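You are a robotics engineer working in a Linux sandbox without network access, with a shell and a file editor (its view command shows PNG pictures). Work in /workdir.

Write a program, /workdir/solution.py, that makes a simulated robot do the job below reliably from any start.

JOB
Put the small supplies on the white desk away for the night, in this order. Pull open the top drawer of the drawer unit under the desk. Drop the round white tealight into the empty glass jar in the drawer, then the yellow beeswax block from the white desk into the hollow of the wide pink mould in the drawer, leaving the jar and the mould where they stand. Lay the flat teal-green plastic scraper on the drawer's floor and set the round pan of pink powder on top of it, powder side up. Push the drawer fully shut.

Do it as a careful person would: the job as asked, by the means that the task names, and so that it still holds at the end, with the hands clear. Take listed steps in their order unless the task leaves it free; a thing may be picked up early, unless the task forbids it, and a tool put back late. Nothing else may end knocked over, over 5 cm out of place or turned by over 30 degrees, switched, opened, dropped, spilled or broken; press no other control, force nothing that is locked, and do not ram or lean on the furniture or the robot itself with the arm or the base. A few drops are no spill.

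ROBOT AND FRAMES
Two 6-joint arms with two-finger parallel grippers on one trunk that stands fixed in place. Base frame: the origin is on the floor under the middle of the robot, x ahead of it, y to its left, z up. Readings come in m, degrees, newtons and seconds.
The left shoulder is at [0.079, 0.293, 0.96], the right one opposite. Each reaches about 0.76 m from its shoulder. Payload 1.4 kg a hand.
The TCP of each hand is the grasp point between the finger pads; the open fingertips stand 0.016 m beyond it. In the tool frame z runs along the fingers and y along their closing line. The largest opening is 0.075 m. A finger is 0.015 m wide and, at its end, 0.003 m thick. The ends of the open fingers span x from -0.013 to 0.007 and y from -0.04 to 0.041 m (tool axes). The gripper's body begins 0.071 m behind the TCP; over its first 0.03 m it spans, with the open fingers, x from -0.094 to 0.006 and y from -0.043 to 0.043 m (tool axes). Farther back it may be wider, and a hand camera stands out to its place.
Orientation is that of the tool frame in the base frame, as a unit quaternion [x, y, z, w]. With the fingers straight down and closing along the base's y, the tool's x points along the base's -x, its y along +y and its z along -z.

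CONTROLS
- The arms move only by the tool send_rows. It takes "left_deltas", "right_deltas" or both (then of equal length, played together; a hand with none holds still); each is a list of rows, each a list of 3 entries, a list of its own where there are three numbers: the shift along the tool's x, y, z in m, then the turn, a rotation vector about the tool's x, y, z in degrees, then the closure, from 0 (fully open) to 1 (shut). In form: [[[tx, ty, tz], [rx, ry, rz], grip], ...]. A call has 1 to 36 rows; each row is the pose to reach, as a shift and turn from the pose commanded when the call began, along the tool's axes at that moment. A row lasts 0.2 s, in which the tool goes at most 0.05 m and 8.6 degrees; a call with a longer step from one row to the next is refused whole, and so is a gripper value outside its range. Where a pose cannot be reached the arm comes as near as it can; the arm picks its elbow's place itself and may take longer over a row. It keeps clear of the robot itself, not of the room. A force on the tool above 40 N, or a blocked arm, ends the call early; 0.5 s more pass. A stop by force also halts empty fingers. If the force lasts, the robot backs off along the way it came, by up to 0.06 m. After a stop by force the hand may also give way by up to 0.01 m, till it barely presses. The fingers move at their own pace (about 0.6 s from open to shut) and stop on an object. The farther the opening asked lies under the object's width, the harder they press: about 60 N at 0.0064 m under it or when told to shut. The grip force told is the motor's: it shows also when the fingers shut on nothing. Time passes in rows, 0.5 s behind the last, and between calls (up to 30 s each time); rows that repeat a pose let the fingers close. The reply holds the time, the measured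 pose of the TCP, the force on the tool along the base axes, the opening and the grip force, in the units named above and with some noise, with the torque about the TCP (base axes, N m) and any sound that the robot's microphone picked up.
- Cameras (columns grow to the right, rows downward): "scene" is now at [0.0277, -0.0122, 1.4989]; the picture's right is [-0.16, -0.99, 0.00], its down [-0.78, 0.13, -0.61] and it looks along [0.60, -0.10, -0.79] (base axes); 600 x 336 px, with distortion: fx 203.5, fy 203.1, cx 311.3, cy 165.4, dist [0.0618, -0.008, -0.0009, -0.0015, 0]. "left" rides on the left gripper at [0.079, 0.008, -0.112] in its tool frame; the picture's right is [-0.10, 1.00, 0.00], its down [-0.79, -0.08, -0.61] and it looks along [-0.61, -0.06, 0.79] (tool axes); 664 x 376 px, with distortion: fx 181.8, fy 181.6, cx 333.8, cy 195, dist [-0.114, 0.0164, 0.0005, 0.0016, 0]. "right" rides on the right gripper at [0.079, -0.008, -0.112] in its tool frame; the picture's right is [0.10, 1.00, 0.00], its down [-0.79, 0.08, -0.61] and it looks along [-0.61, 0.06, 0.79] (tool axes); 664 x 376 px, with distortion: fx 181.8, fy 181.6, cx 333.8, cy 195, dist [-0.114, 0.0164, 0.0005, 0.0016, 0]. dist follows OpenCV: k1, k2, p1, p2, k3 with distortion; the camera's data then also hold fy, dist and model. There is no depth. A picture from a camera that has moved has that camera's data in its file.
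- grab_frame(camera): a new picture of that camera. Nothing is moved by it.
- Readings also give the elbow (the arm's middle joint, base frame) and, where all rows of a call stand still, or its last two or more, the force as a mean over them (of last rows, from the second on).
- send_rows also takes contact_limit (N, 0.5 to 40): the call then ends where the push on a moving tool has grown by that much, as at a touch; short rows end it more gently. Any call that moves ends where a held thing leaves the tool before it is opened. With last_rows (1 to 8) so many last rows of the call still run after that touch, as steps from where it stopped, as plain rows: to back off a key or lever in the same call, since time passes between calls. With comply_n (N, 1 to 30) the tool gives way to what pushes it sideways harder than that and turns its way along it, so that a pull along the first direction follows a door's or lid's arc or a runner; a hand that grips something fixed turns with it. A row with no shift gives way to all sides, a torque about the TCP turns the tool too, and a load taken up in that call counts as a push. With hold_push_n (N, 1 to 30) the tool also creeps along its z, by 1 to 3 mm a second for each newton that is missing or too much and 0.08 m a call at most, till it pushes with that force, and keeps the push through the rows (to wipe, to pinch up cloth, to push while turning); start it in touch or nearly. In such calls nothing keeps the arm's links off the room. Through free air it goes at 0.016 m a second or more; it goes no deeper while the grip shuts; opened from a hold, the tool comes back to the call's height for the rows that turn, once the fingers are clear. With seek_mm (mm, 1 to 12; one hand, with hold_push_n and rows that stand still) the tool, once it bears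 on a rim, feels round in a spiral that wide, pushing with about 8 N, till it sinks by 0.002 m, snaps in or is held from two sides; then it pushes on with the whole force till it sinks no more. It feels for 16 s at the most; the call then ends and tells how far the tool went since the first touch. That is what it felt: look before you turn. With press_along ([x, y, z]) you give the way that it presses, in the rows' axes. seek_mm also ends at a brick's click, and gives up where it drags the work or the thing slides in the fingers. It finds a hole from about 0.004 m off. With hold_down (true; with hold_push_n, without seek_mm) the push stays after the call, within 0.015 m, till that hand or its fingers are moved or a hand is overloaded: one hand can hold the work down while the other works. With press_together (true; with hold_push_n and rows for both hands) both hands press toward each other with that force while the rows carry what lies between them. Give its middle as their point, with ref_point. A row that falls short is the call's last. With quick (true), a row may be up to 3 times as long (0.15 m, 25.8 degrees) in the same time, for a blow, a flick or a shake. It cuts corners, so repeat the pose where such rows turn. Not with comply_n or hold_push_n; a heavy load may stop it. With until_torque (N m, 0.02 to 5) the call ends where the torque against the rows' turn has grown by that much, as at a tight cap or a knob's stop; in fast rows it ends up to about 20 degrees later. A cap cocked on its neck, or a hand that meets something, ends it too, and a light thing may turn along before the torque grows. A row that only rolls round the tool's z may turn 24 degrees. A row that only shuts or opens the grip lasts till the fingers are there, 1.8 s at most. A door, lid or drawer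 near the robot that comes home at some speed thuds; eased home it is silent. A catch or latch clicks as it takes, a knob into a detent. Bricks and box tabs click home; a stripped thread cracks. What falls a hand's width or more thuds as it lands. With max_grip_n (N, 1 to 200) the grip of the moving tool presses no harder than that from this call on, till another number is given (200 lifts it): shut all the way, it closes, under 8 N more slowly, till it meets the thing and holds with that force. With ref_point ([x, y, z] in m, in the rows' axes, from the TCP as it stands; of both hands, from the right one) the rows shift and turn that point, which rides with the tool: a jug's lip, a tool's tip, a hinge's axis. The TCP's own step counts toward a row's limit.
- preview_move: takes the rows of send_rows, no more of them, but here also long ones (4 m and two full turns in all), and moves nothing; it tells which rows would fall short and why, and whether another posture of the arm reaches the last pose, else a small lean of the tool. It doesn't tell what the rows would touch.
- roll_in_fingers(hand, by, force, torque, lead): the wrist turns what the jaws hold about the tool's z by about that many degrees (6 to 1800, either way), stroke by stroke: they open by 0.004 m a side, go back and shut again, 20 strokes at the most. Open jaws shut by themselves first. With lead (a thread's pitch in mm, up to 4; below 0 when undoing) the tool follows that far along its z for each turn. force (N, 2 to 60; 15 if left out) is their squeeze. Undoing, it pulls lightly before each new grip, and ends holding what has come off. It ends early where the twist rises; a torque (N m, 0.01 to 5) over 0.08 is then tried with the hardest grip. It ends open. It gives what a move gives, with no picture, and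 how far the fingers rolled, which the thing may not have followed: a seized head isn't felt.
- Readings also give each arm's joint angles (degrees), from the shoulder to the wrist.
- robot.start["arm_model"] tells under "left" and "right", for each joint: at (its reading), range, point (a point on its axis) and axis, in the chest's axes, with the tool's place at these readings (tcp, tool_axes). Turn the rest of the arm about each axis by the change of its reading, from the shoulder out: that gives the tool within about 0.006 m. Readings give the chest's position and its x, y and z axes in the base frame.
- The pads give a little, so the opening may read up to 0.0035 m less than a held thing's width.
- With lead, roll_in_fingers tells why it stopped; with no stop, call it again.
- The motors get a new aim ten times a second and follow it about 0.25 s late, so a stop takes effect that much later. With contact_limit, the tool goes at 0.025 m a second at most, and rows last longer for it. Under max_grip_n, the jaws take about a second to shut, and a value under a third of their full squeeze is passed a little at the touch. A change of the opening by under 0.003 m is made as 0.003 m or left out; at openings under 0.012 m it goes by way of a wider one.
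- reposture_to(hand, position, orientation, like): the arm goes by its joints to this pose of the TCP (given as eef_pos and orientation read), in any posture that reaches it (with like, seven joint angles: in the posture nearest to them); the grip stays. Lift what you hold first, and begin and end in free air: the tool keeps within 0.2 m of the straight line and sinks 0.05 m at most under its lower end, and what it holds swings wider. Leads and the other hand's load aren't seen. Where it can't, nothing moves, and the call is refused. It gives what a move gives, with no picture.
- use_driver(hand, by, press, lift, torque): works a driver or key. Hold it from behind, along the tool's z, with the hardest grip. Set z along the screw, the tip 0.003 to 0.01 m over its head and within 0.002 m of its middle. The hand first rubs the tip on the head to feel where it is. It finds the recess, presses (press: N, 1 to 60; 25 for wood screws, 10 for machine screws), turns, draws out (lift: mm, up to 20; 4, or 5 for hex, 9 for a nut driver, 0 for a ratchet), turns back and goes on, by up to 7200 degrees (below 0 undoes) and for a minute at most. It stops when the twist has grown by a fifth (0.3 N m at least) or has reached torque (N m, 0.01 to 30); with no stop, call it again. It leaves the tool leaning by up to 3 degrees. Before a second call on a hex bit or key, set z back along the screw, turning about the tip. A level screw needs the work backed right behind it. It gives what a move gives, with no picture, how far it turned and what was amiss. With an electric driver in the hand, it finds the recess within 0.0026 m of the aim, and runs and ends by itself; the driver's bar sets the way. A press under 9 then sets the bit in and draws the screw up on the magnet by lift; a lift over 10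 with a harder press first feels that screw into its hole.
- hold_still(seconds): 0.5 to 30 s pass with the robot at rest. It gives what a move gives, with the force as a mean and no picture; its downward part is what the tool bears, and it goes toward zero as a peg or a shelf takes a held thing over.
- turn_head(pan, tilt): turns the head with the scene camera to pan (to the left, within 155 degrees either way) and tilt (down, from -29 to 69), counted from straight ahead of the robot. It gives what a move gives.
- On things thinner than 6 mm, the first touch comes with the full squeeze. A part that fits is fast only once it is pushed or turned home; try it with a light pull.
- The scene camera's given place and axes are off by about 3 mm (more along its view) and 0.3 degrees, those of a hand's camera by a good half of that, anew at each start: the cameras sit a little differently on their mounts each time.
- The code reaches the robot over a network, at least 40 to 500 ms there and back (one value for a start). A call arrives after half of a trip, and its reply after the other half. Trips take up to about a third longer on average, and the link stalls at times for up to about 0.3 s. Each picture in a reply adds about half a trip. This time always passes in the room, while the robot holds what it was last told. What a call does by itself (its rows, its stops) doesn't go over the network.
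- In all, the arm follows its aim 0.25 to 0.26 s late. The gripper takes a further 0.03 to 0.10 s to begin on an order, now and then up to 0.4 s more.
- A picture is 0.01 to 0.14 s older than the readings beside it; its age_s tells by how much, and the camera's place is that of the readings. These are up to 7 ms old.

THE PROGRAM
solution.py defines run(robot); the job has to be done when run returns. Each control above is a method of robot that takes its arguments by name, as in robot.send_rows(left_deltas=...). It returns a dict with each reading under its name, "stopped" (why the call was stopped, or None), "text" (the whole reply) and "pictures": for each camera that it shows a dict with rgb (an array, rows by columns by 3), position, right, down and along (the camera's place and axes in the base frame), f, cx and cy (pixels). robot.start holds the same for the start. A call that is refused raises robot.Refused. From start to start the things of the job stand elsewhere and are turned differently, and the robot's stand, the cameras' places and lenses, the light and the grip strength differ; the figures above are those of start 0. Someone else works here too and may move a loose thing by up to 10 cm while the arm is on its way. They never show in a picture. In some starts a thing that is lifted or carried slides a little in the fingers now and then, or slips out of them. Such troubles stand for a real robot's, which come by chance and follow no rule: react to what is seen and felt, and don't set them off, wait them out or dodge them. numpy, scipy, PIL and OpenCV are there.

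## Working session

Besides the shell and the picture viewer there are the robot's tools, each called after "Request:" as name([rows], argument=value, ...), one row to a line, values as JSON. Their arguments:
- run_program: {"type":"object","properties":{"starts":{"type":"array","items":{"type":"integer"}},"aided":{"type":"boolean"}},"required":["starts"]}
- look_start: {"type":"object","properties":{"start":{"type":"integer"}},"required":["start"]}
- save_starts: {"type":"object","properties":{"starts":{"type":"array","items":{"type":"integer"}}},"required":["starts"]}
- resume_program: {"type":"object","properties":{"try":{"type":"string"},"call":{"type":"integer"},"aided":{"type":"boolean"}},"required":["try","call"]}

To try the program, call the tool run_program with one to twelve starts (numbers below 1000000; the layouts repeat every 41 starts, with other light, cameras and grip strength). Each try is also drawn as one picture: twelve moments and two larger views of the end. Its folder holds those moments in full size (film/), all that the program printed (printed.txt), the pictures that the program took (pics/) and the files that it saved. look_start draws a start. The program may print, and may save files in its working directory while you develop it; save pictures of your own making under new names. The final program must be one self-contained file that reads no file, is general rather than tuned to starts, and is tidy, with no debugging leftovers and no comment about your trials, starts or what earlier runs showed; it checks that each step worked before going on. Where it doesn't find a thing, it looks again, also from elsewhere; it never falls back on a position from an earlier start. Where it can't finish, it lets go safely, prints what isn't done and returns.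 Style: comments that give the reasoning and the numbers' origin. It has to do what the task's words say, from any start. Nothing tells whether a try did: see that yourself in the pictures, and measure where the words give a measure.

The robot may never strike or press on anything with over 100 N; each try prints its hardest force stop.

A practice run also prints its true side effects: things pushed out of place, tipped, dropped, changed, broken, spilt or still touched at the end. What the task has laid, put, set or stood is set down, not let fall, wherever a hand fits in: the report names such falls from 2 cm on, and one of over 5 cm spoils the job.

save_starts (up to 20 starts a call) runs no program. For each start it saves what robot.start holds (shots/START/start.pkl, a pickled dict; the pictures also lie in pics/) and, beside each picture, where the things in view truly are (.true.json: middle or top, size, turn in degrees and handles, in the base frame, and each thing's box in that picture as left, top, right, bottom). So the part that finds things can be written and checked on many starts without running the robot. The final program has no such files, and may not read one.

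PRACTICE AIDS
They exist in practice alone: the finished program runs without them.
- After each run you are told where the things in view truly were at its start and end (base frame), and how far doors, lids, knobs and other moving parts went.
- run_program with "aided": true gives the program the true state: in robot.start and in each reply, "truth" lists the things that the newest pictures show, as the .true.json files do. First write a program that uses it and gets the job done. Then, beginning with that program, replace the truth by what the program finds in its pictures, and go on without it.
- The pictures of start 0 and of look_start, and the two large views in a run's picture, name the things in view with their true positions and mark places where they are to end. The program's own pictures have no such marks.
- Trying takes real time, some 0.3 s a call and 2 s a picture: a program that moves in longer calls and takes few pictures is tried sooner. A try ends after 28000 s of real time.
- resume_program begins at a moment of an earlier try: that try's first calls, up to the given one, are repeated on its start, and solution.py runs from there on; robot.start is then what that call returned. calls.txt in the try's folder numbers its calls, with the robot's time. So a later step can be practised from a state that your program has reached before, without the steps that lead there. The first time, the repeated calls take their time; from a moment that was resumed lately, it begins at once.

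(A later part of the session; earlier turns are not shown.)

View /workdir/pics/m0.png

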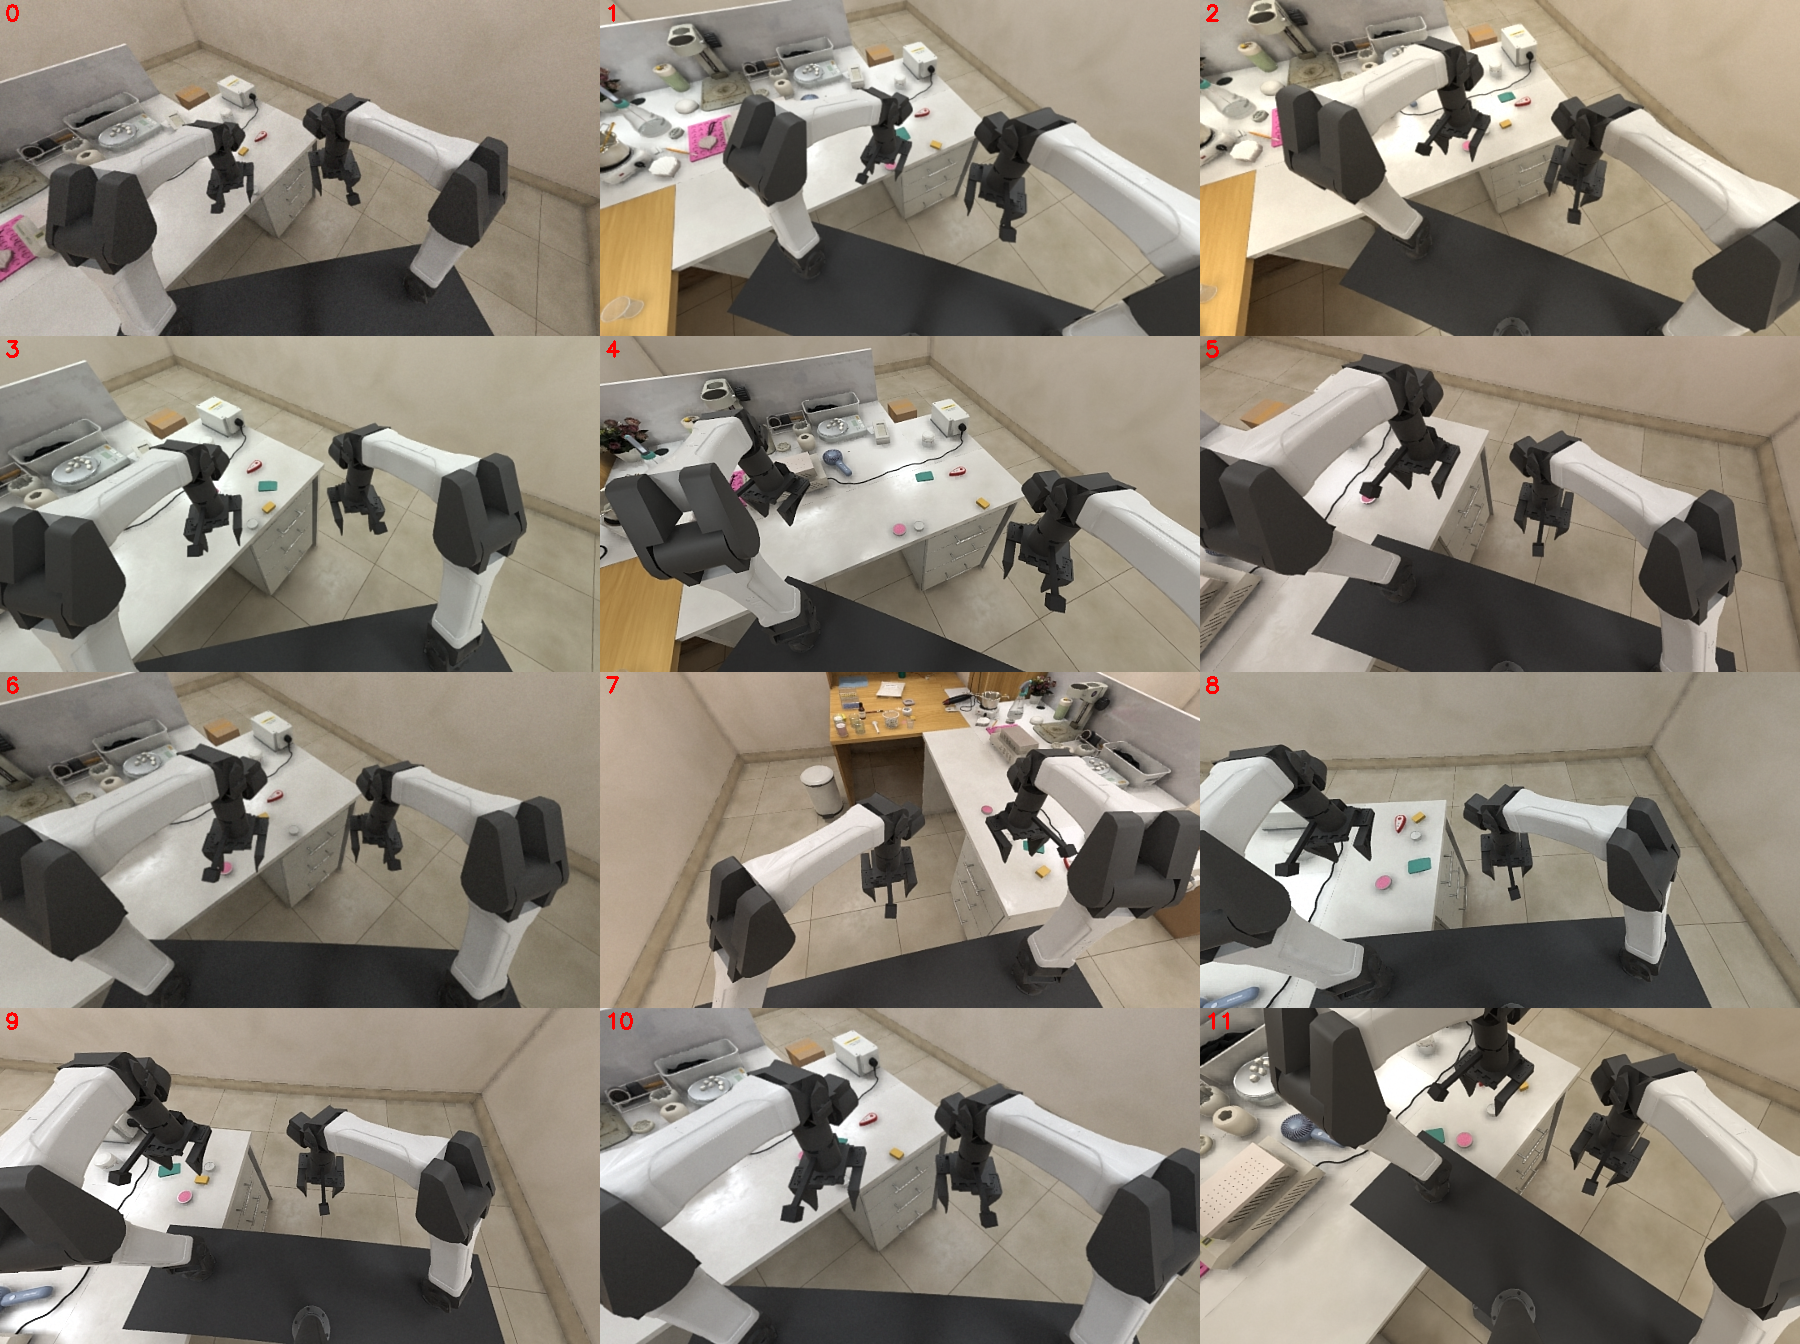

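View /workdir/pics/m1.png

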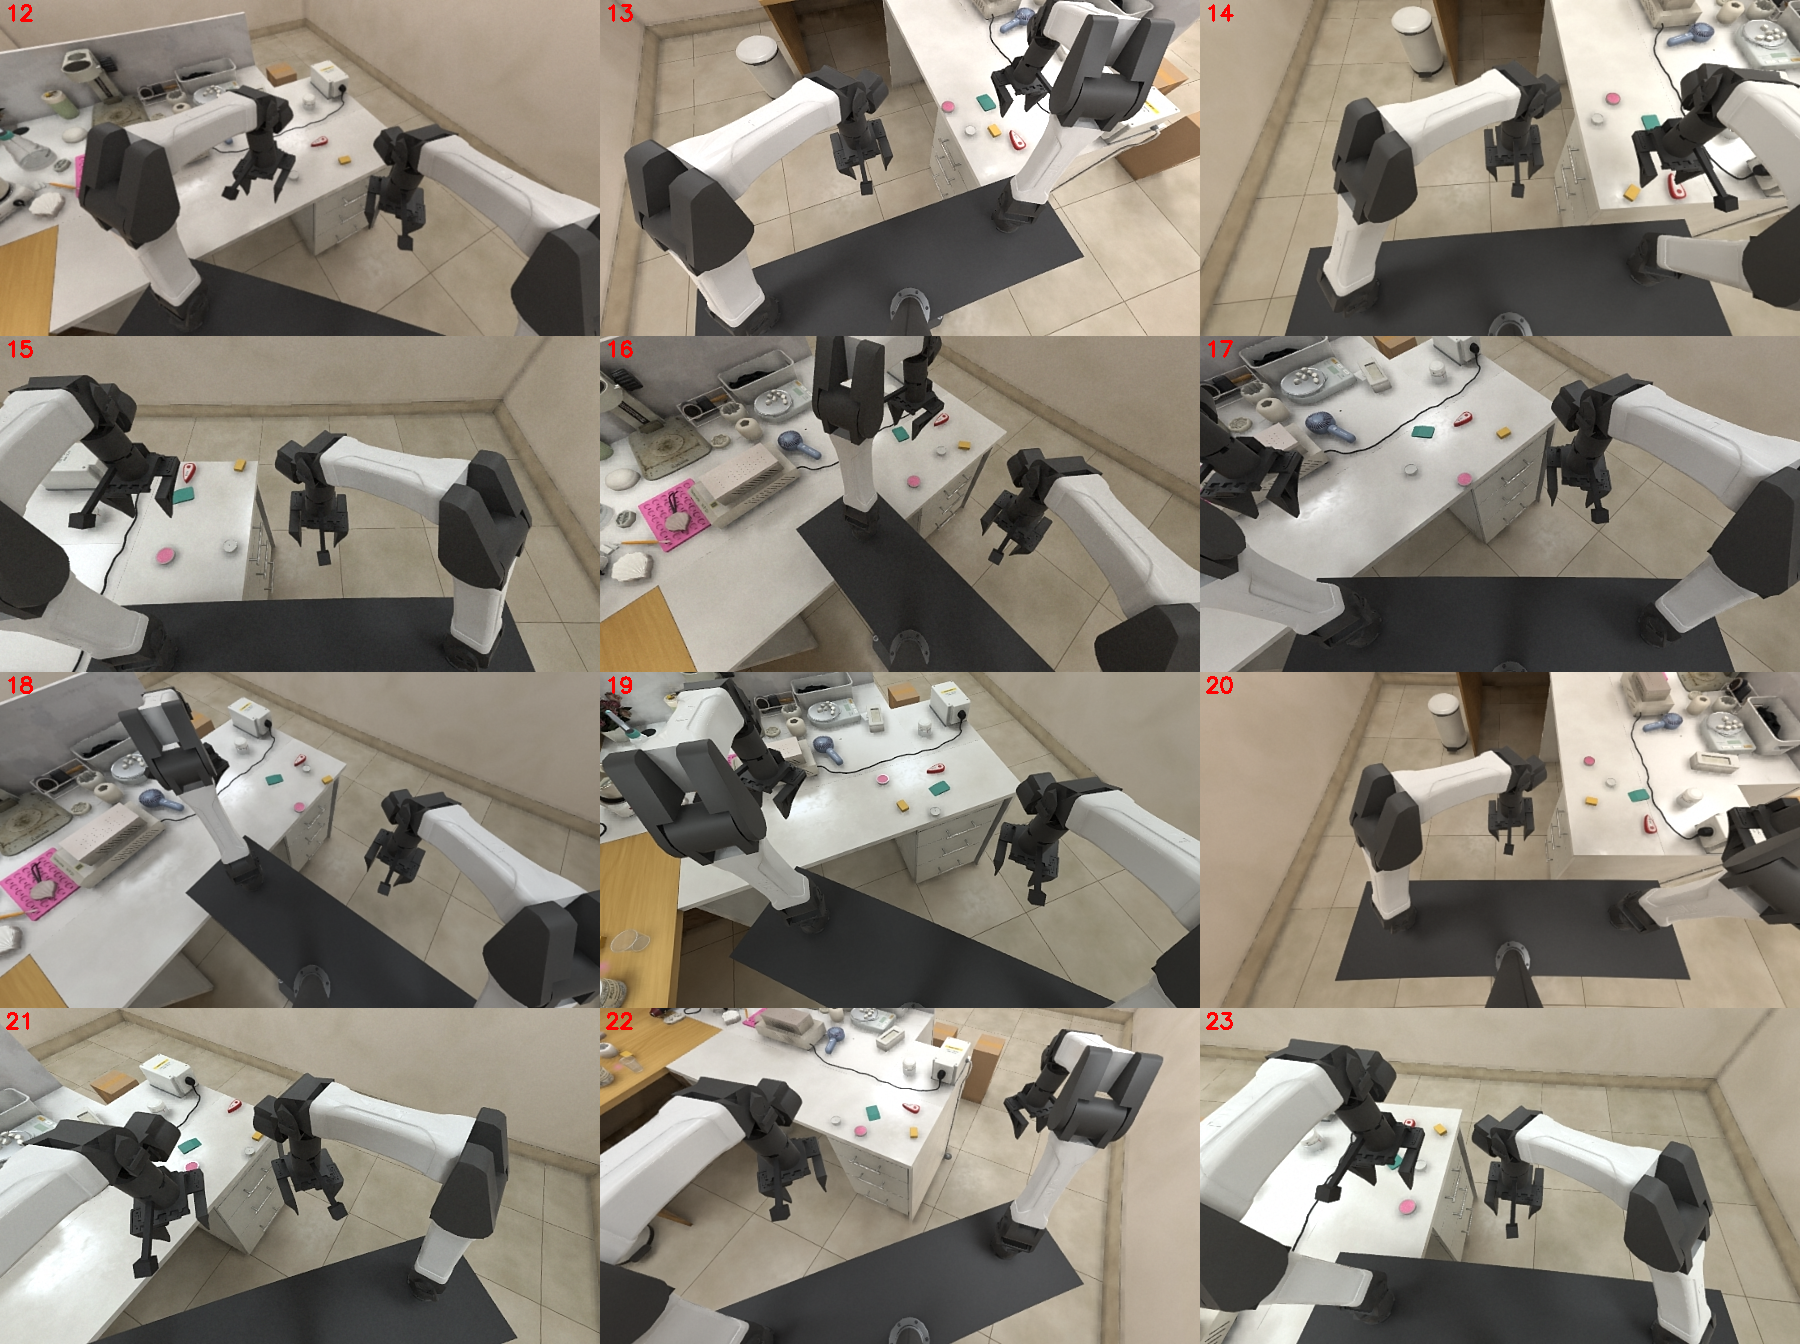

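```bash
cd /workdir; cat > kin0.py <<'E'
import numpy as np,pickle
from scipy.spatial.transform import Rotation as Rot
def fk(m,q):
    R=np.eye(3);t=np.zeros(3);pts=[];ax=[]
    for i in range(7):
        a=np.array(m['axis'][i]);p=np.array(m['point'][i])
        pts.append(R@p+t);ax.append(R@a)
        if np.linalg.norm(a)<.5: continue
        Ri=Rot.from_rotvec(a/np.linalg.norm(a)*np.radians(q[i]-m['at'][i])).as_matrix()
        t=R@(p-Ri@p)+t;R=R@Ri
    return R@np.array(m['tcp'])+t,R@np.array(m['tool_axes']).T,np.array(pts),np.array(ax)
if __name__=='__main__':
  np.set_printoptions(precision=4,suppress=True)
  for s in [0,7,16]:
    d=pickle.load(open(f'shots/{s}/start.pkl','rb'))
    for h in ['left','right']:
        m=d['arm_model'][h]
        p,R,pts,ax=fk(m,[0,0,0,90,0,90,0])
        print(s,h,m['at'],p);print(R);print(np.hstack([pts,ax]))
  for s in range(40):
    d=pickle.load(open(f'shots/{s}/start.pkl','rb'))
    print(s,d['left_eef_pos'],d['right_eef_pos'],d['chest position'],[ (round(p['f']),round(p['cx']),round(p['cy']),p['rgb'].shape[:2],p['dist'][0]) for p in d['pictures'].values()][:2])
E
python3 kin0.py
```

```text
0 left [21.67, 22.1, 0.0, 90.68, 66.78, 90.27, 21.64] [0.5653 0.3    0.28  ]
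[[ 0.0001 -0.0002  1.    ]
 [ 0.0001  1.      0.0002]
 [-1.      0.0001  0.0001]]
[[ 0.06    0.3    -0.0409  0.      0.     -1.    ]
 [ 0.08    0.3     0.     -0.0001  1.      0.    ]
 [ 0.08    0.3     0.      0.      0.      0.    ]
 [ 0.08    0.3     0.264  -0.0001  1.      0.    ]
 [ 0.325   0.2999  0.324  -0.0001  1.     -0.    ]
 [ 0.399   0.3001  0.3636 -0.     -0.      1.    ]
 [ 0.4343  0.3     0.3241 -1.     -0.0002 -0.0001]]
0 right [30.25, 14.34, 0.0, 83.71, 81.94, 89.73, 30.05] [ 0.5653 -0.3     0.2799]
[[-0.      0.0002  1.    ]
 [-0.0001  1.     -0.0002]
 [-1.     -0.0001 -0.    ]]
[[ 0.06   -0.3    -0.0409  0.      0.      1.    ]
 [ 0.08   -0.3     0.      0.0001  1.      0.    ]
 [ 0.08   -0.3     0.      0.      0.      0.    ]
 [ 0.0799 -0.3     0.264   0.0001  1.     -0.    ]
 [ 0.325  -0.3     0.324   0.0001  1.     -0.    ]
 [ 0.399  -0.3     0.3634  0.     -0.     -1.    ]
 [ 0.4343 -0.3     0.324   1.     -0.0002 -0.    ]]
7 left [51.9, 32.32, 0.0, 66.72, 80.39, 90.24, 51.61] [0.5653 0.2999 0.2799]
[[ 0.0001 -0.      1.    ]
 [ 0.0001  1.     -0.0001]
 [-1.      0.0001  0.0001]]
[[ 0.06    0.3    -0.0409  0.      0.     -1.    ]
 [ 0.08    0.2999  0.      0.0001  1.      0.    ]
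 [ 0.08    0.2999  0.      0.      0.      0.    ]
 [ 0.08    0.3     0.264   0.0001  1.     -0.    ]
 [ 0.325   0.2999  0.324   0.0001  1.     -0.    ]
 [ 0.399   0.2999  0.3635 -0.0001 -0.      0.9999]
 [ 0.4343  0.3     0.324  -1.      0.0001 -0.0001]]
7 right [-12.55, 5.77, 0.0, 96.01, 77.64, 90.47, -13.04] [ 0.5654 -0.3     0.28  ]
[[-0.      0.      1.    ]
 [-0.0001  1.     -0.    ]
 [-1.     -0.      0.    ]]
[[ 0.06   -0.3    -0.0409  0.      0.      1.    ]
 [ 0.08   -0.3     0.      0.      1.      0.    ]
 [ 0.08   -0.3     0.      0.      0.      0.    ]
 [ 0.08   -0.3     0.264   0.      1.     -0.    ]
 [ 0.325  -0.3     0.324   0.      1.     -0.    ]
 [ 0.399  -0.3     0.3635 -0.      0.     -1.    ]
 [ 0.4343 -0.3     0.324   1.     -0.      0.    ]]
16 left [-21.08, 13.54, 0.0, 90.53, 75.96, 90.38, -20.79] [0.5653 0.3    0.28  ]
[[ 0.      0.      1.    ]
 [-0.      1.     -0.    ]
 [-1.      0.0001  0.0001]]
[[ 0.06    0.3    -0.0409  0.      0.     -1.    ]
 [ 0.08    0.3     0.     -0.      1.      0.    ]
 [ 0.08    0.3     0.      0.      0.      0.    ]
 [ 0.08    0.3     0.264  -0.      1.     -0.    ]
 [ 0.325   0.3     0.324  -0.      1.     -0.    ]
 [ 0.399   0.3001  0.3635 -0.     -0.      1.    ]
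 [ 0.4343  0.3001  0.324  -1.      0.     -0.0001]]
16 right [52.1, 32.73, 0.0, 74.99, 71.89, 89.74, 51.92] [ 0.5653 -0.3     0.2801]
[[ 0.0002 -0.0001  1.    ]
 [-0.      1.      0.0001]
 [-1.     -0.      0.0001]]
[[ 0.06   -0.3    -0.0409  0.      0.      1.    ]
 [ 0.08   -0.3     0.      0.      1.      0.    ]
 [ 0.08   -0.3     0.      0.      0.      0.    ]
 [ 0.0799 -0.3     0.264   0.      1.     -0.    ]
 [ 0.325  -0.3     0.324   0.      1.     -0.    ]
 [ 0.399  -0.3     0.3635  0.0002 -0.     -1.    ]
 [ 0.4343 -0.3     0.3241  1.      0.0001  0.0001]]
0 [0.3606, 0.1642, 0.9243] [0.3064, -0.1298, 1.0006] [-0.0001, -0.0, 0.96] [(204, 311, 165, (336, 600), np.float64(0.0618)), (182, 334, 195, (376, 664), np.float64(-0.114))]
1 [0.3395, 0.2017, 0.9235] [0.2583, -0.0888, 0.9949] [0.0, 0.0001, 0.9599] [(219, 311, 165, (336, 600), np.float64(0.0618)), (182, 334, 195, (376, 664), np.float64(-0.114))]
2 [0.288, 0.2695, 0.9921] [0.2718, -0.03, 0.9762] [0.0001, 0.0001, 0.96] [(227, 311, 165, (336, 600), np.float64(0.0618)), (182, 334, 195, (376, 664), np.float64(-0.114))]
3 [0.3649, 0.1522, 0.9472] [0.3501, -0.1818, 0.947] [0.0002, -0.0002, 0.96] [(250, 311, 165, (336, 600), np.float64(0.0618)), (182, 334, 195, (376, 664), np.float64(-0.114))]
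4 [0.2525, 0.4743, 0.99] [0.3052, -0.1339, 0.9775] [-0.0, -0.0, 0.9599] [(242, 311, 165, (336, 600), np.float64(0.0618)), (182, 334, 195, (376, 664), np.float64(-0.114))]
5 [0.2567, 0.3011, 1.0053] [0.2703, 0.0295, 0.9244] [-0.0002, -0.0003, 0.9599] [(248, 311, 165, (336, 600), np.float64(0.0618)), (182, 334, 195, (376, 664), np.float64(-0.114))]
6 [0.2899, 0.1683, 0.995] [0.3657, -0.1473, 0.9236] [-0.0001, 0.0, 0.9601] [(242, 311, 165, (336, 600), np.float64(0.0618)), (182, 334, 195, (376, 664), np.float64(-0.114))]
7 [0.2726, -0.0258, 0.9633] [0.3092, -0.3673, 0.9907] [0.0002, 0.0001, 0.96] [(230, 311, 165, (336, 600), np.float64(0.0618)), (182, 334, 195, (376, 664), np.float64(-0.114))]
8 [0.324, 0.3728, 0.9855] [0.2718, -0.0127, 0.9241] [0.0, 0.0, 0.9599] [(229, 311, 165, (336, 600), np.float64(0.0618)), (182, 334, 195, (376, 664), np.float64(-0.114))]
9 [0.2689, 0.354, 1.012] [0.2731, 0.0042, 0.923] [0.0001, 0.0001, 0.96] [(214, 311, 165, (336, 600), np.float64(0.0618)), (182, 334, 195, (376, 664), np.float64(-0.114))]
10 [0.2862, 0.1706, 1.0143] [0.3182, -0.0974, 0.9679] [0.0002, -0.0, 0.9601] [(272, 311, 165, (336, 600), np.float64(0.0618)), (182, 334, 195, (376, 664), np.float64(-0.114))]
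11 [0.2605, 0.2949, 0.9797] [0.2713, 0.027, 0.9246] [-0.0, -0.0, 0.9601] [(272, 311, 165, (336, 600), np.float64(0.0618)), (182, 334, 195, (376, 664), np.float64(-0.114))]
12 [0.3227, 0.229, 0.972] [0.3219, -0.0842, 0.953] [-0.0001, 0.0001, 0.9601] [(246, 311, 165, (336, 600), np.float64(0.0618)), (182, 334, 195, (376, 664), np.float64(-0.114))]
13 [0.2735, -0.0044, 0.9467] [0.3232, -0.4619, 0.9237] [0.0, 0.0002, 0.9601] [(239, 311, 165, (336, 600), np.float64(0.0618)), (182, 334, 195, (376, 664), np.float64(-0.114))]
14 [0.2692, -0.0425, 0.9266] [0.2271, -0.3517, 0.949] [-0.0001, -0.0, 0.9601] [(262, 311, 165, (336, 600), np.float64(0.0618)), (182, 334, 195, (376, 664), np.float64(-0.114))]
15 [0.3172, 0.3344, 0.9964] [0.273, -0.0161, 0.9236] [0.0001, -0.0001, 0.9601] [(269, 311, 165, (336, 600), np.float64(0.0618)), (182, 334, 195, (376, 664), np.float64(-0.114))]
16 [0.3271, 0.421, 0.9751] [0.271, 0.0287, 0.9245] [-0.0001, -0.0002, 0.9601] [(232, 311, 165, (336, 600), np.float64(0.0618)), (182, 334, 195, (376, 664), np.float64(-0.114))]
17 [0.2542, 0.4727, 1.0015] [0.3032, -0.1389, 0.9682] [-0.0, 0.0001, 0.9601] [(268, 311, 165, (336, 600), np.float64(0.0618)), (182, 334, 195, (376, 664), np.float64(-0.114))]
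18 [0.186, 0.6289, 0.9489] [0.2724, 0.0036, 0.9242] [-0.0001, 0.0, 0.96] [(213, 311, 165, (336, 600), np.float64(0.0618)), (182, 334, 195, (376, 664), np.float64(-0.114))]
19 [0.2368, 0.4904, 1.0004] [0.3146, -0.1132, 0.9444] [0.0001, 0.0003, 0.96] [(245, 311, 165, (336, 600), np.float64(0.0618)), (182, 334, 195, (376, 664), np.float64(-0.114))]
20 [0.2739, -0.0002, 0.9247] [0.1749, -0.5328, 1.0147] [0.0, 0.0001, 0.96] [(206, 311, 165, (336, 600), np.float64(0.0618)), (182, 334, 195, (376, 664), np.float64(-0.114))]
21 [0.2789, 0.183, 1.0058] [0.2583, -0.0894, 1.0102] [0.0002, -0.0, 0.96] [(247, 311, 165, (336, 600), np.float64(0.0618)), (182, 334, 195, (376, 664), np.float64(-0.114))]
22 [0.3089, 0.1278, 0.9957] [0.3267, -0.5309, 0.9224] [0.0, 0.0, 0.96] [(230, 311, 165, (336, 600), np.float64(0.0618)), (182, 334, 195, (376, 664), np.float64(-0.114))]
23 [0.2717, 0.2851, 1.025] [0.2706, 0.0324, 0.9242] [0.0001, 0.0, 0.9599] [(259, 311, 165, (336, 600), np.float64(0.0618)), (182, 334, 195, (376, 664), np.float64(-0.114))]
24 [0.158, 0.5379, 1.0006] [0.2728, -0.0014, 0.9233] [-0.0, -0.0001, 0.9601] [(212, 311, 165, (336, 600), np.float64(0.0618)), (182, 334, 195, (376, 664), np.float64(-0.114))]
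25 [0.1578, 0.5393, 1.0002] [0.2718, 0.0134, 0.9242] [0.0, 0.0003, 0.96] [(238, 311, 165, (336, 600), np.float64(0.0618)), (182, 334, 195, (376, 664), np.float64(-0.114))]
26 [0.268, -0.0521, 0.9261] [0.3449, -0.409, 0.9235] [0.0, 0.0001, 0.9599] [(226, 311, 165, (336, 600), np.float64(0.0618)), (182, 334, 195, (376, 664), np.float64(-0.114))]
27 [0.3321, 0.2891, 1.0138] [0.2717, -0.0076, 0.9241] [-0.0002, 0.0, 0.96] [(279, 311, 165, (336, 600), np.float64(0.0618)), (182, 334, 195, (376, 664), np.float64(-0.114))]
28 [0.2726, -0.0227, 0.9254] [0.3363, -0.3555, 0.9236] [-0.0001, -0.0001, 0.96] [(266, 311, 165, (336, 600), np.float64(0.0618)), (182, 334, 195, (376, 664), np.float64(-0.114))]
29 [0.3193, 0.3348, 1.0267] [0.2717, 0.0077, 0.9242] [-0.0002, -0.0001, 0.9598] [(202, 311, 165, (336, 600), np.float64(0.0618)), (182, 334, 195, (376, 664), np.float64(-0.114))]
30 [0.3731, 0.1884, 0.955] [0.3253, -0.0698, 0.9238] [0.0001, 0.0001, 0.9599] [(234, 311, 165, (336, 600), np.float64(0.0618)), (182, 334, 195, (376, 664), np.float64(-0.114))]
31 [0.3505, 0.1817, 0.924] [0.3081, -0.1236, 0.9771] [0.0, -0.0003, 0.9601] [(267, 311, 165, (336, 600), np.float64(0.0618)), (182, 334, 195, (376, 664), np.float64(-0.114))]
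32 [0.3155, 0.2379, 0.9631] [0.3167, -0.102, 0.9573] [-0.0003, 0.0001, 0.9599] [(223, 311, 165, (336, 600), np.float64(0.0618)), (182, 334, 195, (376, 664), np.float64(-0.114))]
33 [0.2559, 0.2991, 1.0033] [0.2723, 0.0097, 0.9249] [0.0001, 0.0001, 0.9601] [(215, 311, 165, (336, 600), np.float64(0.0618)), (182, 334, 195, (376, 664), np.float64(-0.114))]
34 [0.3032, 0.2554, 0.9492] [0.3288, -0.0457, 0.9238] [0.0002, 0.0, 0.9601] [(200, 311, 165, (336, 600), np.float64(0.0618)), (182, 334, 195, (376, 664), np.float64(-0.114))]
35 [0.1561, 0.5455, 1.0024] [0.2672, 0.0495, 0.9244] [-0.0, -0.0001, 0.9599] [(254, 311, 165, (336, 600), np.float64(0.0618)), (182, 334, 195, (376, 664), np.float64(-0.114))]
36 [0.2673, 0.2918, 1.0219] [0.2718, 0.0012, 0.9244] [0.0, 0.0, 0.9602] [(200, 311, 165, (336, 600), np.float64(0.0618)), (182, 334, 195, (376, 664), np.float64(-0.114))]
37 [0.3639, 0.3848, 0.924] [0.2671, 0.0485, 0.9239] [-0.0, 0.0001, 0.9599] [(274, 311, 165, (336, 600), np.float64(0.0618)), (182, 334, 195, (376, 664), np.float64(-0.114))]
38 [0.2957, 0.3708, 1.0277] [0.2712, 0.0167, 0.9551] [-0.0, 0.0, 0.9601] [(210, 311, 165, (336, 600), np.float64(0.0618)), (182, 334, 195, (376, 664), np.float64(-0.114))]
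39 [0.3548, 0.1643, 0.9243] [0.3151, -0.1117, 0.9814] [0.0, 0.0001, 0.9599] [(253, 311, 165, (336, 600), np.float64(0.0618)), (182, 334, 195, (376, 664), np.float64(-0.114))]
```

```bash
cd /workdir; mkdir -p dev; cat > dev/kin.py <<'E'
import numpy as np
from scipy.spatial.transform import Rotation as Rot
SIDE={'left':1.0,'right':-1.0}
LIM=np.array([[-148,173],[-88,118],[2,175],[-88,88],[2,178],[-118,118]],float)
def Rz(a): c,s=np.cos(a),np.sin(a); return np.array([[c,-s,0],[s,c,0],[0,0,1.]])
def Ry(a): c,s=np.cos(a),np.sin(a); return np.array([[c,0,s],[0,1.,0],[-s,0,c]])
def Rx(a): c,s=np.cos(a),np.sin(a); return np.array([[1.,0,0],[0,c,-s],[0,s,c]])
T0=np.array([[0,0,1.],[0,1,0],[-1,0,0]])
def fk(h,q):
    s=SIDE[h];q=np.radians(q)
    R=Rz(-s*q[0]);p=np.array([.06,.3*s,.96])+R@[.02,0,0];P=[p]
    R=R@Ry(q[1]);p=p+R@[0,0,.264];P.append(p)
    R=R@Ry(q[2]-np.pi/2);p=p+R@[.245,0,.06];P.append(p)
    R=R@Ry(q[3]);p=p+R@[.074,0,0];P.append(p)
    R=R@Rz(s*(q[4]-np.pi/2))@Rx(-s*q[5])
    p=p+R@[.1663,0,-.044]
    return p,R@T0,np.array(P)
def ik(h,p,R):
    s=SIDE[h]
    W=p-R@[.044,0,.1663]-[.06,.3*s,.96]
    a=np.arctan2(W[1],W[0]);M=Rz(-a)@R@T0.T
    th=np.arctan2(-M[2,0],M[0,0]);q5=np.arcsin(np.clip(M[1,0],-1,1));q6=np.arctan2(-M[1,2],M[1,1])
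    r=np.hypot(W[0],W[1])-.02-.074*np.cos(th);z=W[2]+.074*np.sin(th)
    L1,L2=.264,np.hypot(.245,.06);d=np.hypot(r,z)
    c=(d*d-L1*L1-L2*L2)/(2*L1*L2)
    if abs(c)>1: return None
    e=np.arccos(c);q2=np.arctan2(r,z)-np.arctan2(L2*np.sin(e),L1+L2*np.cos(e))
    q3=e+np.arctan2(.06,.245);q4=th-q2-q3+np.pi/2
    q=np.degrees([-s*a,q2,q3,q4,s*q5+np.pi/2,-s*q6])
    return q
def ok(q,m=2): return q is not None and (q>LIM[:,0]+m).all() and (q<LIM[:,1]-m).all()
def q6(r,h): q=r[h+'_joint angles']; return np.array(q[:2]+q[3:])
def frame(z,x):
    z=np.array(z,float);z/=np.linalg.norm(z);x=np.array(x,float);x=x-z*(x@z);x/=np.linalg.norm(x)
    return np.stack([x,np.cross(z,x),z],1)
E
cat > t.py <<'E'
import sys;sys.path.insert(0,'dev')
from kin import *
import pickle
np.set_printoptions(precision=4,suppress=True)
d=pickle.load(open('shots/7/start.pkl','rb'))
from kin0 import fk as fk0
for h in SIDE:
    q=q6(d,h);p,R,P=fk(h,q);print(p,d[h+'_eef_pos'],Rot.from_matrix(R).as_quat(),d[h+'_orientation'],ik(h,p,R),q)
    q=np.array([20,50,60,30,120,-70.]);p,R,P=fk(h,q);p0,R0,_,_=fk0(d['arm_model'][h],[20,50,0,60,30,120,-70]);print(p-p0,np.abs(R-R0).max(),ik(h,p,R))
# handle reach
for H,ang in [((.645,-.034),-135),((.645,.107),-135),((.574,.108),-135),((.48,.232),-90),((.53,.382),-90),((.38,.332),-90),((.48,.132),-90),((.47,-.382),90),((.52,-.232),90),((.602,-.008),135)]:
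    a=np.array([np.cos(np.radians(ang)),np.sin(np.radians(ang)),0]);u=np.array([-a[1],a[0],0])
    for h in SIDE:
        res=[]
        for pitch in range(0,80,10):
          for yaw in (-30,-15,0,15,30):
            for sg in (1,-1):
                z=Rz(np.radians(yaw))@(-a)*np.cos(np.radians(pitch))+np.array([0,0,-np.sin(np.radians(pitch))])
                R=frame(z,sg*u)
                n=0
                for t in np.arange(0,.54,.02):
                    if not ok(ik(h,np.array([*H,.57])+a*t,R)):break
                    n+=1
                if n: res.append((n*2,pitch,yaw,sg))
        print(H,ang,h,sorted(res,key=lambda r:(-r[0],abs(r[2])))[:8])
E
python3 t.py
```

```text
[ 0.2725 -0.026   0.9634] [0.2726, -0.0258, 0.9633] [ 0.0026  1.     -0.003   0.0046] [0.003, 1.0, -0.002, 0.005] [51.9 32.3 66.7 80.4 90.2 51.6] [51.9 32.3 66.7 80.4 90.2 51.6]
[ 0.   -0.    0.96] 0.0001249705250107036 [ 20.  50.  60.  30. 120. -70.]
[ 0.3097 -0.3674  0.9906] [0.3092, -0.3673, 0.9907] [-0.0035  1.     -0.0054  0.0041] [-0.004, 1.0, -0.005, 0.004] [-12.6   5.8  96.   77.6  90.5 -13. ] [-12.6   5.8  96.   77.6  90.5 -13. ]
[-0.     -0.      0.9601] 5.3579293234129466e-05 [ 20.  50.  60.  30. 120. -70.]
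(0.645, -0.034) -135 left []
(0.645, -0.034) -135 right [(54, 30, -15, -1), (54, 40, -15, -1), (54, 40, -30, -1), (54, 50, -30, -1), (32, 40, -15, 1), (32, 50, -30, 1), (30, 40, -30, 1), (28, 30, 0, 1)]
(0.645, 0.107) -135 left []
(0.645, 0.107) -135 right []
(0.574, 0.108) -135 left [(30, 40, -30, -1), (30, 50, -30, -1), (30, 60, -30, -1), (28, 30, -30, -1), (26, 20, -30, -1), (14, 40, -15, -1), (14, 10, -30, 1), (12, 30, -15, -1)]
(0.574, 0.108) -135 right [(34, 30, 30, 1), (32, 40, 15, 1), (30, 40, 0, 1), (30, 40, -15, -1), (30, 40, -30, -1), (24, 30, -15, -1), (24, 30, 15, 1), (24, 30, -30, -1)]
(0.48, 0.232) -90 left [(16, 70, -30, -1), (14, 60, -30, -1), (12, 70, -15, -1), (12, 50, -30, -1), (10, 60, -15, -1), (10, 40, -30, -1), (8, 70, 0, -1), (8, 30, -30, -1)]
(0.48, 0.232) -90 right []
(0.53, 0.382) -90 left [(22, 50, -30, -1), (22, 60, -30, -1), (22, 70, -30, -1), (20, 40, -30, -1), (18, 30, -30, -1), (16, 70, -15, -1), (16, 20, -30, -1), (14, 60, -15, -1)]
(0.53, 0.382) -90 right []
(0.38, 0.332) -90 left [(36, 70, -30, -1), (34, 70, -15, -1), (34, 60, -30, -1), (32, 70, 0, -1), (32, 50, -30, -1), (30, 60, -15, -1), (30, 70, 15, -1), (28, 60, 0, -1)]
(0.38, 0.332) -90 right []
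(0.48, 0.132) -90 left [(6, 70, -30, -1), (4, 60, -30, -1), (2, 70, -15, -1), (2, 50, -30, -1)]
(0.48, 0.132) -90 right [(54, 20, -30, -1), (54, 30, -30, -1), (54, 40, -30, -1), (54, 50, -30, -1), (52, 40, -15, -1), (48, 30, -15, -1), (20, 20, -30, 1), (12, 20, -15, 1)]
(0.47, -0.382) 90 left []
(0.47, -0.382) 90 right [(32, 70, 30, 1), (30, 60, 30, 1), (28, 70, 15, 1), (28, 50, 30, 1), (26, 60, 15, 1), (26, 40, 30, 1), (24, 70, 0, 1), (24, 30, 30, 1)]
(0.52, -0.232) 90 left []
(0.52, -0.232) 90 right [(10, 60, 30, 1), (10, 70, 30, 1), (8, 50, 30, 1), (6, 40, 30, 1), (4, 70, 15, 1), (4, 30, 30, 1), (2, 60, 15, 1), (2, 20, 30, 1)]
(0.602, -0.008) 135 left [(54, 30, 0, 1), (54, 40, 0, 1), (54, 50, 0, 1), (54, 40, 15, 1), (54, 50, 15, 1), (42, 50, 30, 1), (36, 60, 15, -1), (34, 50, 15, -1)]
(0.602, -0.008) 135 right []
```

```bash
cd /workdir; sed -i 's/np.array(\[.06,.3\*s,.96\])+R/np.array([.06,.3*s,.96])+R/' dev/kin.py; cat > dev/ex1.py <<'E'
import pickle,time
LOG=[]
def show(r,h,tag=''):
    print(tag,r['time_s'],r['stopped'],r[h+'_eef_pos'],r[h+'_orientation'],r[h+'_force'],r[h+'_width'],r[h+'_joint angles'],list(r.get('pictures',{}).keys()))
    LOG.append((tag,r))
def run(robot):
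    r=robot.start
    dr=[t for t in r['truth'] if 'drawer' in t['name']][0]
    H=np.array(dr['handles'][0]);a=np.array(dr['axis']);a/=np.linalg.norm(a);u=np.array([-a[1],a[0],0])
    h='right'
    r=robot.turn_head(pan=-10,tilt=60);print(r['text']);show(r,h,'head')
    r=robot.send_rows(right_deltas=[[[0,0,0.02],[0,0,0],0]]);print(r['text']);show(r,h,'rows')
    pitch=np.radians(35)
    z=Rz(np.radians(-15))@(-a)*np.cos(pitch)+np.array([0,0,-np.sin(pitch)])
    R=frame(z,-u)
    for d,dz in ((.25,.15),(.15,.05),(.07,.02)):
        p=H+a*d+[0,0,dz]
        q=ik(h,p,R);print(p,q)
        r=robot.reposture_to(hand=h,position=list(p),orientation=list(Rot.from_matrix(R).as_quat()));print(r['text']);show(r,h,'repo')
        r=robot.grab_frame(camera=h);print(r['text']);LOG.append(('pic',r))
    r=robot.grab_frame(camera='scene');LOG.append(('pic',r))
    r=robot.grab_frame(camera='left');LOG.append(('pic',r))
    r=robot.preview_move(right_deltas=[[[0,0,0.2],[0,0,0],0]]);print(r['text']);print(r.keys())
    pickle.dump(LOG,open('log.pkl','wb'))
E
cat dev/kin.py dev/ex1.py > solution.py
```

```text
(no output)
```

Request:
run_program(starts=[0], aided=true)

```text
start 0: the program ran to its end; ended at 6 s after 11 calls; force stops 0; side effects: none; picture: runs/004_start0/film.png
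truly, at the start (base frame, m): top drawer unit drawer middle [0.84, 0.162, 0.554], slid to 0.0 (shut 0.0, open 0.535); tealight middle [0.496, 0.151, 0.758], turned -144.0 degrees; yellow beeswax block middle [0.725, 0.203, 0.758], turned 144.0 degrees; green plastic wax scraper middle [0.712, 0.298, 0.753], turned 61.0 degrees; pan of pink mica middle [0.56, 0.299, 0.756], turned 38.0 degrees
truly, at the end (base frame, m): top drawer unit drawer middle [0.84, 0.162, 0.554], slid to 0.0 (shut 0.0, open 0.535); tealight middle [0.496, 0.151, 0.758], turned -144.0 degrees; yellow beeswax block middle [0.725, 0.203, 0.758], turned 144.0 degrees; green plastic wax scraper middle [0.712, 0.298, 0.753], turned 61.0 degrees; red glue tape roller middle [0.811, 0.122, 0.758], turned -45.0 degrees; middle drawer unit drawer middle [0.838, 0.159, 0.383], slid to 0.0 (shut 0.0, open 0.535)
truly, parts that move: top drawer unit drawer slides from 0 (shut) to 535 (open) mm: 0 at the start, 0 to 0 on the way, 0 at the end; middle drawer unit drawer slides from 0 (shut) to 535 (open) mm: 0 at the start, 0 to 0 on the way, 0 at the end
9]
chest position: [-0.0001, -0.0, 0.96]
chest axes: [[1.0, -0.0001, 0.0], [0.0001, 1.0, 0.0], [0.0, 0.0, 1.0]]
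head pan, tilt: [-10.0, 60.0]
repo 3.5 None [0.4722, -0.2109, 0.7241] [0.38, 0.8, 0.381, 0.266] [1.1, -0.3, 2.2] 0.075 [-2.6, 52.3, 0.0, 134.0, -57.1, 64.0, 60.7] []
taken
[ 0.53893398 -0.14006602  0.62      ] [  8.26519795  78.59915753 103.21980111 -54.81009634  72.34161429
  68.38292921]
time_s: 4.8
left_eef_pos: [0.3608, 0.1644, 0.9243]
left_orientation: [0.0, 1.0, 0.001, 0.004]
left_force: [0.5, 0.0, -0.4]
left_moment: [-0.01, -0.01, 0.0]
left_width: 0.075
left_grip_force: 0.0
left_joint angles: [21.6, 22.1, 0.0, 90.7, 66.8, 90.3, 21.6]
left_elbow: [0.1708, 0.2562, 1.205]
right_eef_pos: [0.5414, -0.1401, 0.6267]
right_orientation: [0.377, 0.799, 0.386, 0.266]
right_force: [-3.0, -1.3, 5.0]
right_moment: [0.04, -0.1, 0.06]
right_width: 0.075
right_grip_force: 0.0
right_joint angles: [8.1, 77.8, 0.0, 103.6, -55.3, 71.9, 67.9]
right_elbow: [0.3348, -0.261, 1.016]
chest position: [-0.0001, -0.0, 0.96]
chest axes: [[1.0, 0.0, 0.0], [0.0, 1.0, 0.0], [0.0, 0.0, 1.0]]
head pan, tilt: [-10.0, 60.0]
repo 4.8 None [0.5414, -0.1401, 0.6267] [0.377, 0.799, 0.386, 0.266] [-3.0, -1.3, 5.0] 0.075 [8.1, 77.8, 0.0, 103.6, -55.3, 71.9, 67.9] []
taken
[ 0.59550253 -0.08349747  0.59      ] [ 14.27914319  90.00564796  77.17609614 -41.14892966  77.1764108
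  72.09132999]
time_s: 6.0
left_eef_pos: [0.3608, 0.1644, 0.9243]
left_orientation: [0.0, 1.0, 0.001, 0.004]
left_force: [0.7, -0.1, -0.3]
left_moment: [0.01, 0.0, 0.0]
left_width: 0.075
left_grip_force: 0.0
left_joint angles: [21.6, 22.1, 0.0, 90.7, 66.8, 90.3, 21.6]
left_elbow: [0.1708, 0.2562, 1.205]
right_eef_pos: [0.5986, -0.0834, 0.5972]
right_orientation: [0.378, 0.799, 0.386, 0.265]
right_force: [-5.0, -1.6, 5.8]
right_moment: [0.01, -0.13, 0.06]
right_width: 0.075
right_grip_force: 0.1
right_joint angles: [14.1, 89.1, 0.0, 77.7, -41.5, 76.7, 71.6]
right_elbow: [0.3349, -0.231, 0.9642]
chest position: [-0.0001, -0.0, 0.96]
chest axes: [[1.0, 0.0, 0.0], [0.0, 1.0, 0.0], [0.0, 0.0, 1.0]]
head pan, tilt: [-10.0, 60.0]
repo 6.0 None [0.5986, -0.0834, 0.5972] [0.378, 0.799, 0.386, 0.265] [-5.0, -1.6, 5.8] 0.075 [14.1, 89.1, 0.0, 77.7, -41.5, 76.7, 71.6] []
taken
right hand would fall short: row 1 (row 1: joint 2 at its end (1 is at the shoulder); short by 0.121 m and 0.0 degrees; no clear posture reaches the last pose from here)
dict_keys(['stopped', 'text', 'right hand would fall short', 'truth', 'pictures'])
```

```bash
cd /workdir/runs/004_start0; ls . pics film; cat calls.txt; grep -v "^left_\|chest\|head pan" printed.txt | head -50
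```

```text
.:
calls.txt
film
film.png
log.pkl
pics
printed.txt
solution.py

film:
00_0s.png
01_0s.png
02_6s.png
03_6s.png
04_6s.png
05_6s.png
06_6s.png
07_6s.png
08_6s.png
09_6s.png
10_6s.png
11_6s.png

pics:
000_left.json
000_left.png
000_right.json
000_right.png
000_scene.json
000_scene.png
004_right.json
004_right.png
006_right.json
006_right.png
009_right.json
009_right.png
010_scene.json
010_scene.png
011_left.json
011_left.png
1 1.2 s turn_head
2 1.9 s send_rows
3 3.5 s reposture_to
4 3.6 s grab_frame
5 4.8 s reposture_to
6 4.9 s grab_frame
7 6.0 s reposture_to
8 6.0 s grab_frame
9 6.2 s grab_frame
10 6.3 s grab_frame
11 6.4 s preview_move
time_s: 1.2
right_eef_pos: [0.3064, -0.13, 1.0006]
right_orientation: [-0.002, 1.0, 0.002, -0.001]
right_force: [-0.3, 0.9, -0.6]
right_moment: [-0.01, 0.02, 0.0]
right_width: 0.075
right_grip_force: 0.0
right_joint angles: [30.2, 14.3, 0.0, 83.7, 81.9, 89.7, 30.0]
right_elbow: [0.1339, -0.257, 1.216]
head 1.2 None [0.3064, -0.13, 1.0006] [-0.002, 1.0, 0.002, -0.001] [-0.3, 0.9, -0.6] 0.075 [30.2, 14.3, 0.0, 83.7, 81.9, 89.7, 30.0] []
time_s: 1.9
right_eef_pos: [0.3064, -0.1297, 0.9817]
right_orientation: [-0.002, 1.0, 0.002, -0.003]
right_force: [4.4, 1.8, 2.8]
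right_moment: [-0.03, 0.08, 0.05]
right_width: 0.075
right_grip_force: 0.1
right_joint angles: [30.3, 14.3, 0.0, 88.1, 77.8, 89.7, 30.1]
right_elbow: [0.1329, -0.257, 1.2159]
right joints allow a turn about the tool's z of: [90.0, -160.0]
rows 1.9 None [0.3064, -0.1297, 0.9817] [-0.002, 1.0, 0.002, -0.003] [4.4, 1.8, 2.8] 0.075 [30.3, 14.3, 0.0, 88.1, 77.8, 89.7, 30.1] []
[ 0.4682233 -0.2107767  0.72     ] [ -2.6574682   53.00246823 134.40510086 -57.65768707  63.76670759
  61.07774587]
time_s: 3.5
right_eef_pos: [0.4722, -0.2109, 0.7241]
right_orientation: [0.38, 0.8, 0.381, 0.266]
right_force: [1.1, -0.3, 2.2]
right_moment: [-0.07, 0.03, -0.02]
right_width: 0.075
right_grip_force: 0.1
right_joint angles: [-2.6, 52.3, 0.0, 134.0, -57.1, 64.0, 60.7]
right_elbow: [0.2891, -0.31, 1.1209]
repo 3.5 None [0.4722, -0.2109, 0.7241] [0.38, 0.8, 0.381, 0.266] [1.1, -0.3, 2.2] 0.075 [-2.6, 52.3, 0.0, 134.0, -57.1, 64.0, 60.7] []
taken
[ 0.53893398 -0.14006602  0.62      ] [  8.26519795  78.59915753 103.21980111 -54.81009634  72.34161429
  68.38292921]
time_s: 4.8
right_eef_pos: [0.5414, -0.1401, 0.6267]
right_orientation: [0.377, 0.799, 0.386, 0.266]
right_force: [-3.0, -1.3, 5.0]
right_moment: [0.04, -0.1, 0.06]
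right_width: 0.075
right_grip_force: 0.0
right_joint angles: [8.1, 77.8, 0.0, 103.6, -55.3, 71.9, 67.9]
right_elbow: [0.3348, -0.261, 1.016]
repo 4.8 None [0.5414, -0.1401, 0.6267] [0.377, 0.799, 0.386, 0.266] [-3.0, -1.3, 5.0] 0.075 [8.1, 77.8, 0.0, 103.6, -55.3, 71.9, 67.9] []
taken
[ 0.59550253 -0.08349747  0.59      ] [ 14.27914319  90.00564796  77.17609614 -41.14892966  77.1764108
  72.09132999]
time_s: 6.0
```

```bash
cd /workdir; cat > dev/mos.py <<'E'
import sys,cv2,numpy as np
# usage: mos.py out cols scale files...
out,cols,sc=sys.argv[1],int(sys.argv[2]),float(sys.argv[3])
ims=[]
for f in sys.argv[4:]:
    im=cv2.imread(f);c=np.zeros((376,664,3),np.uint8)
    if im.shape[0]>376 or im.shape[1]>664: 
        k=min(376/im.shape[0],664/im.shape[1]);im=cv2.resize(im,None,fx=k,fy=k,interpolation=cv2.INTER_AREA)
    c[:im.shape[0],:im.shape[1]]=im
    c=cv2.resize(c,None,fx=sc,fy=sc,interpolation=cv2.INTER_CUBIC if sc>1 else cv2.INTER_AREA)
    cv2.putText(c,f.split('/')[-1][:-4],(5,18),0,0.55,(0,0,255),2);ims.append(c)
while len(ims)%cols: ims.append(ims[0]*0)
cv2.imwrite(out,np.vstack([np.hstack(ims[i:i+cols]) for i in range(0,len(ims),cols)]))
E
P=runs/004_start0/pics; python3 dev/mos.py pics/a.png 2 1.4 $P/004_right.png $P/006_right.png $P/009_right.png $P/010_scene.png
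```

```text
(no output)
```

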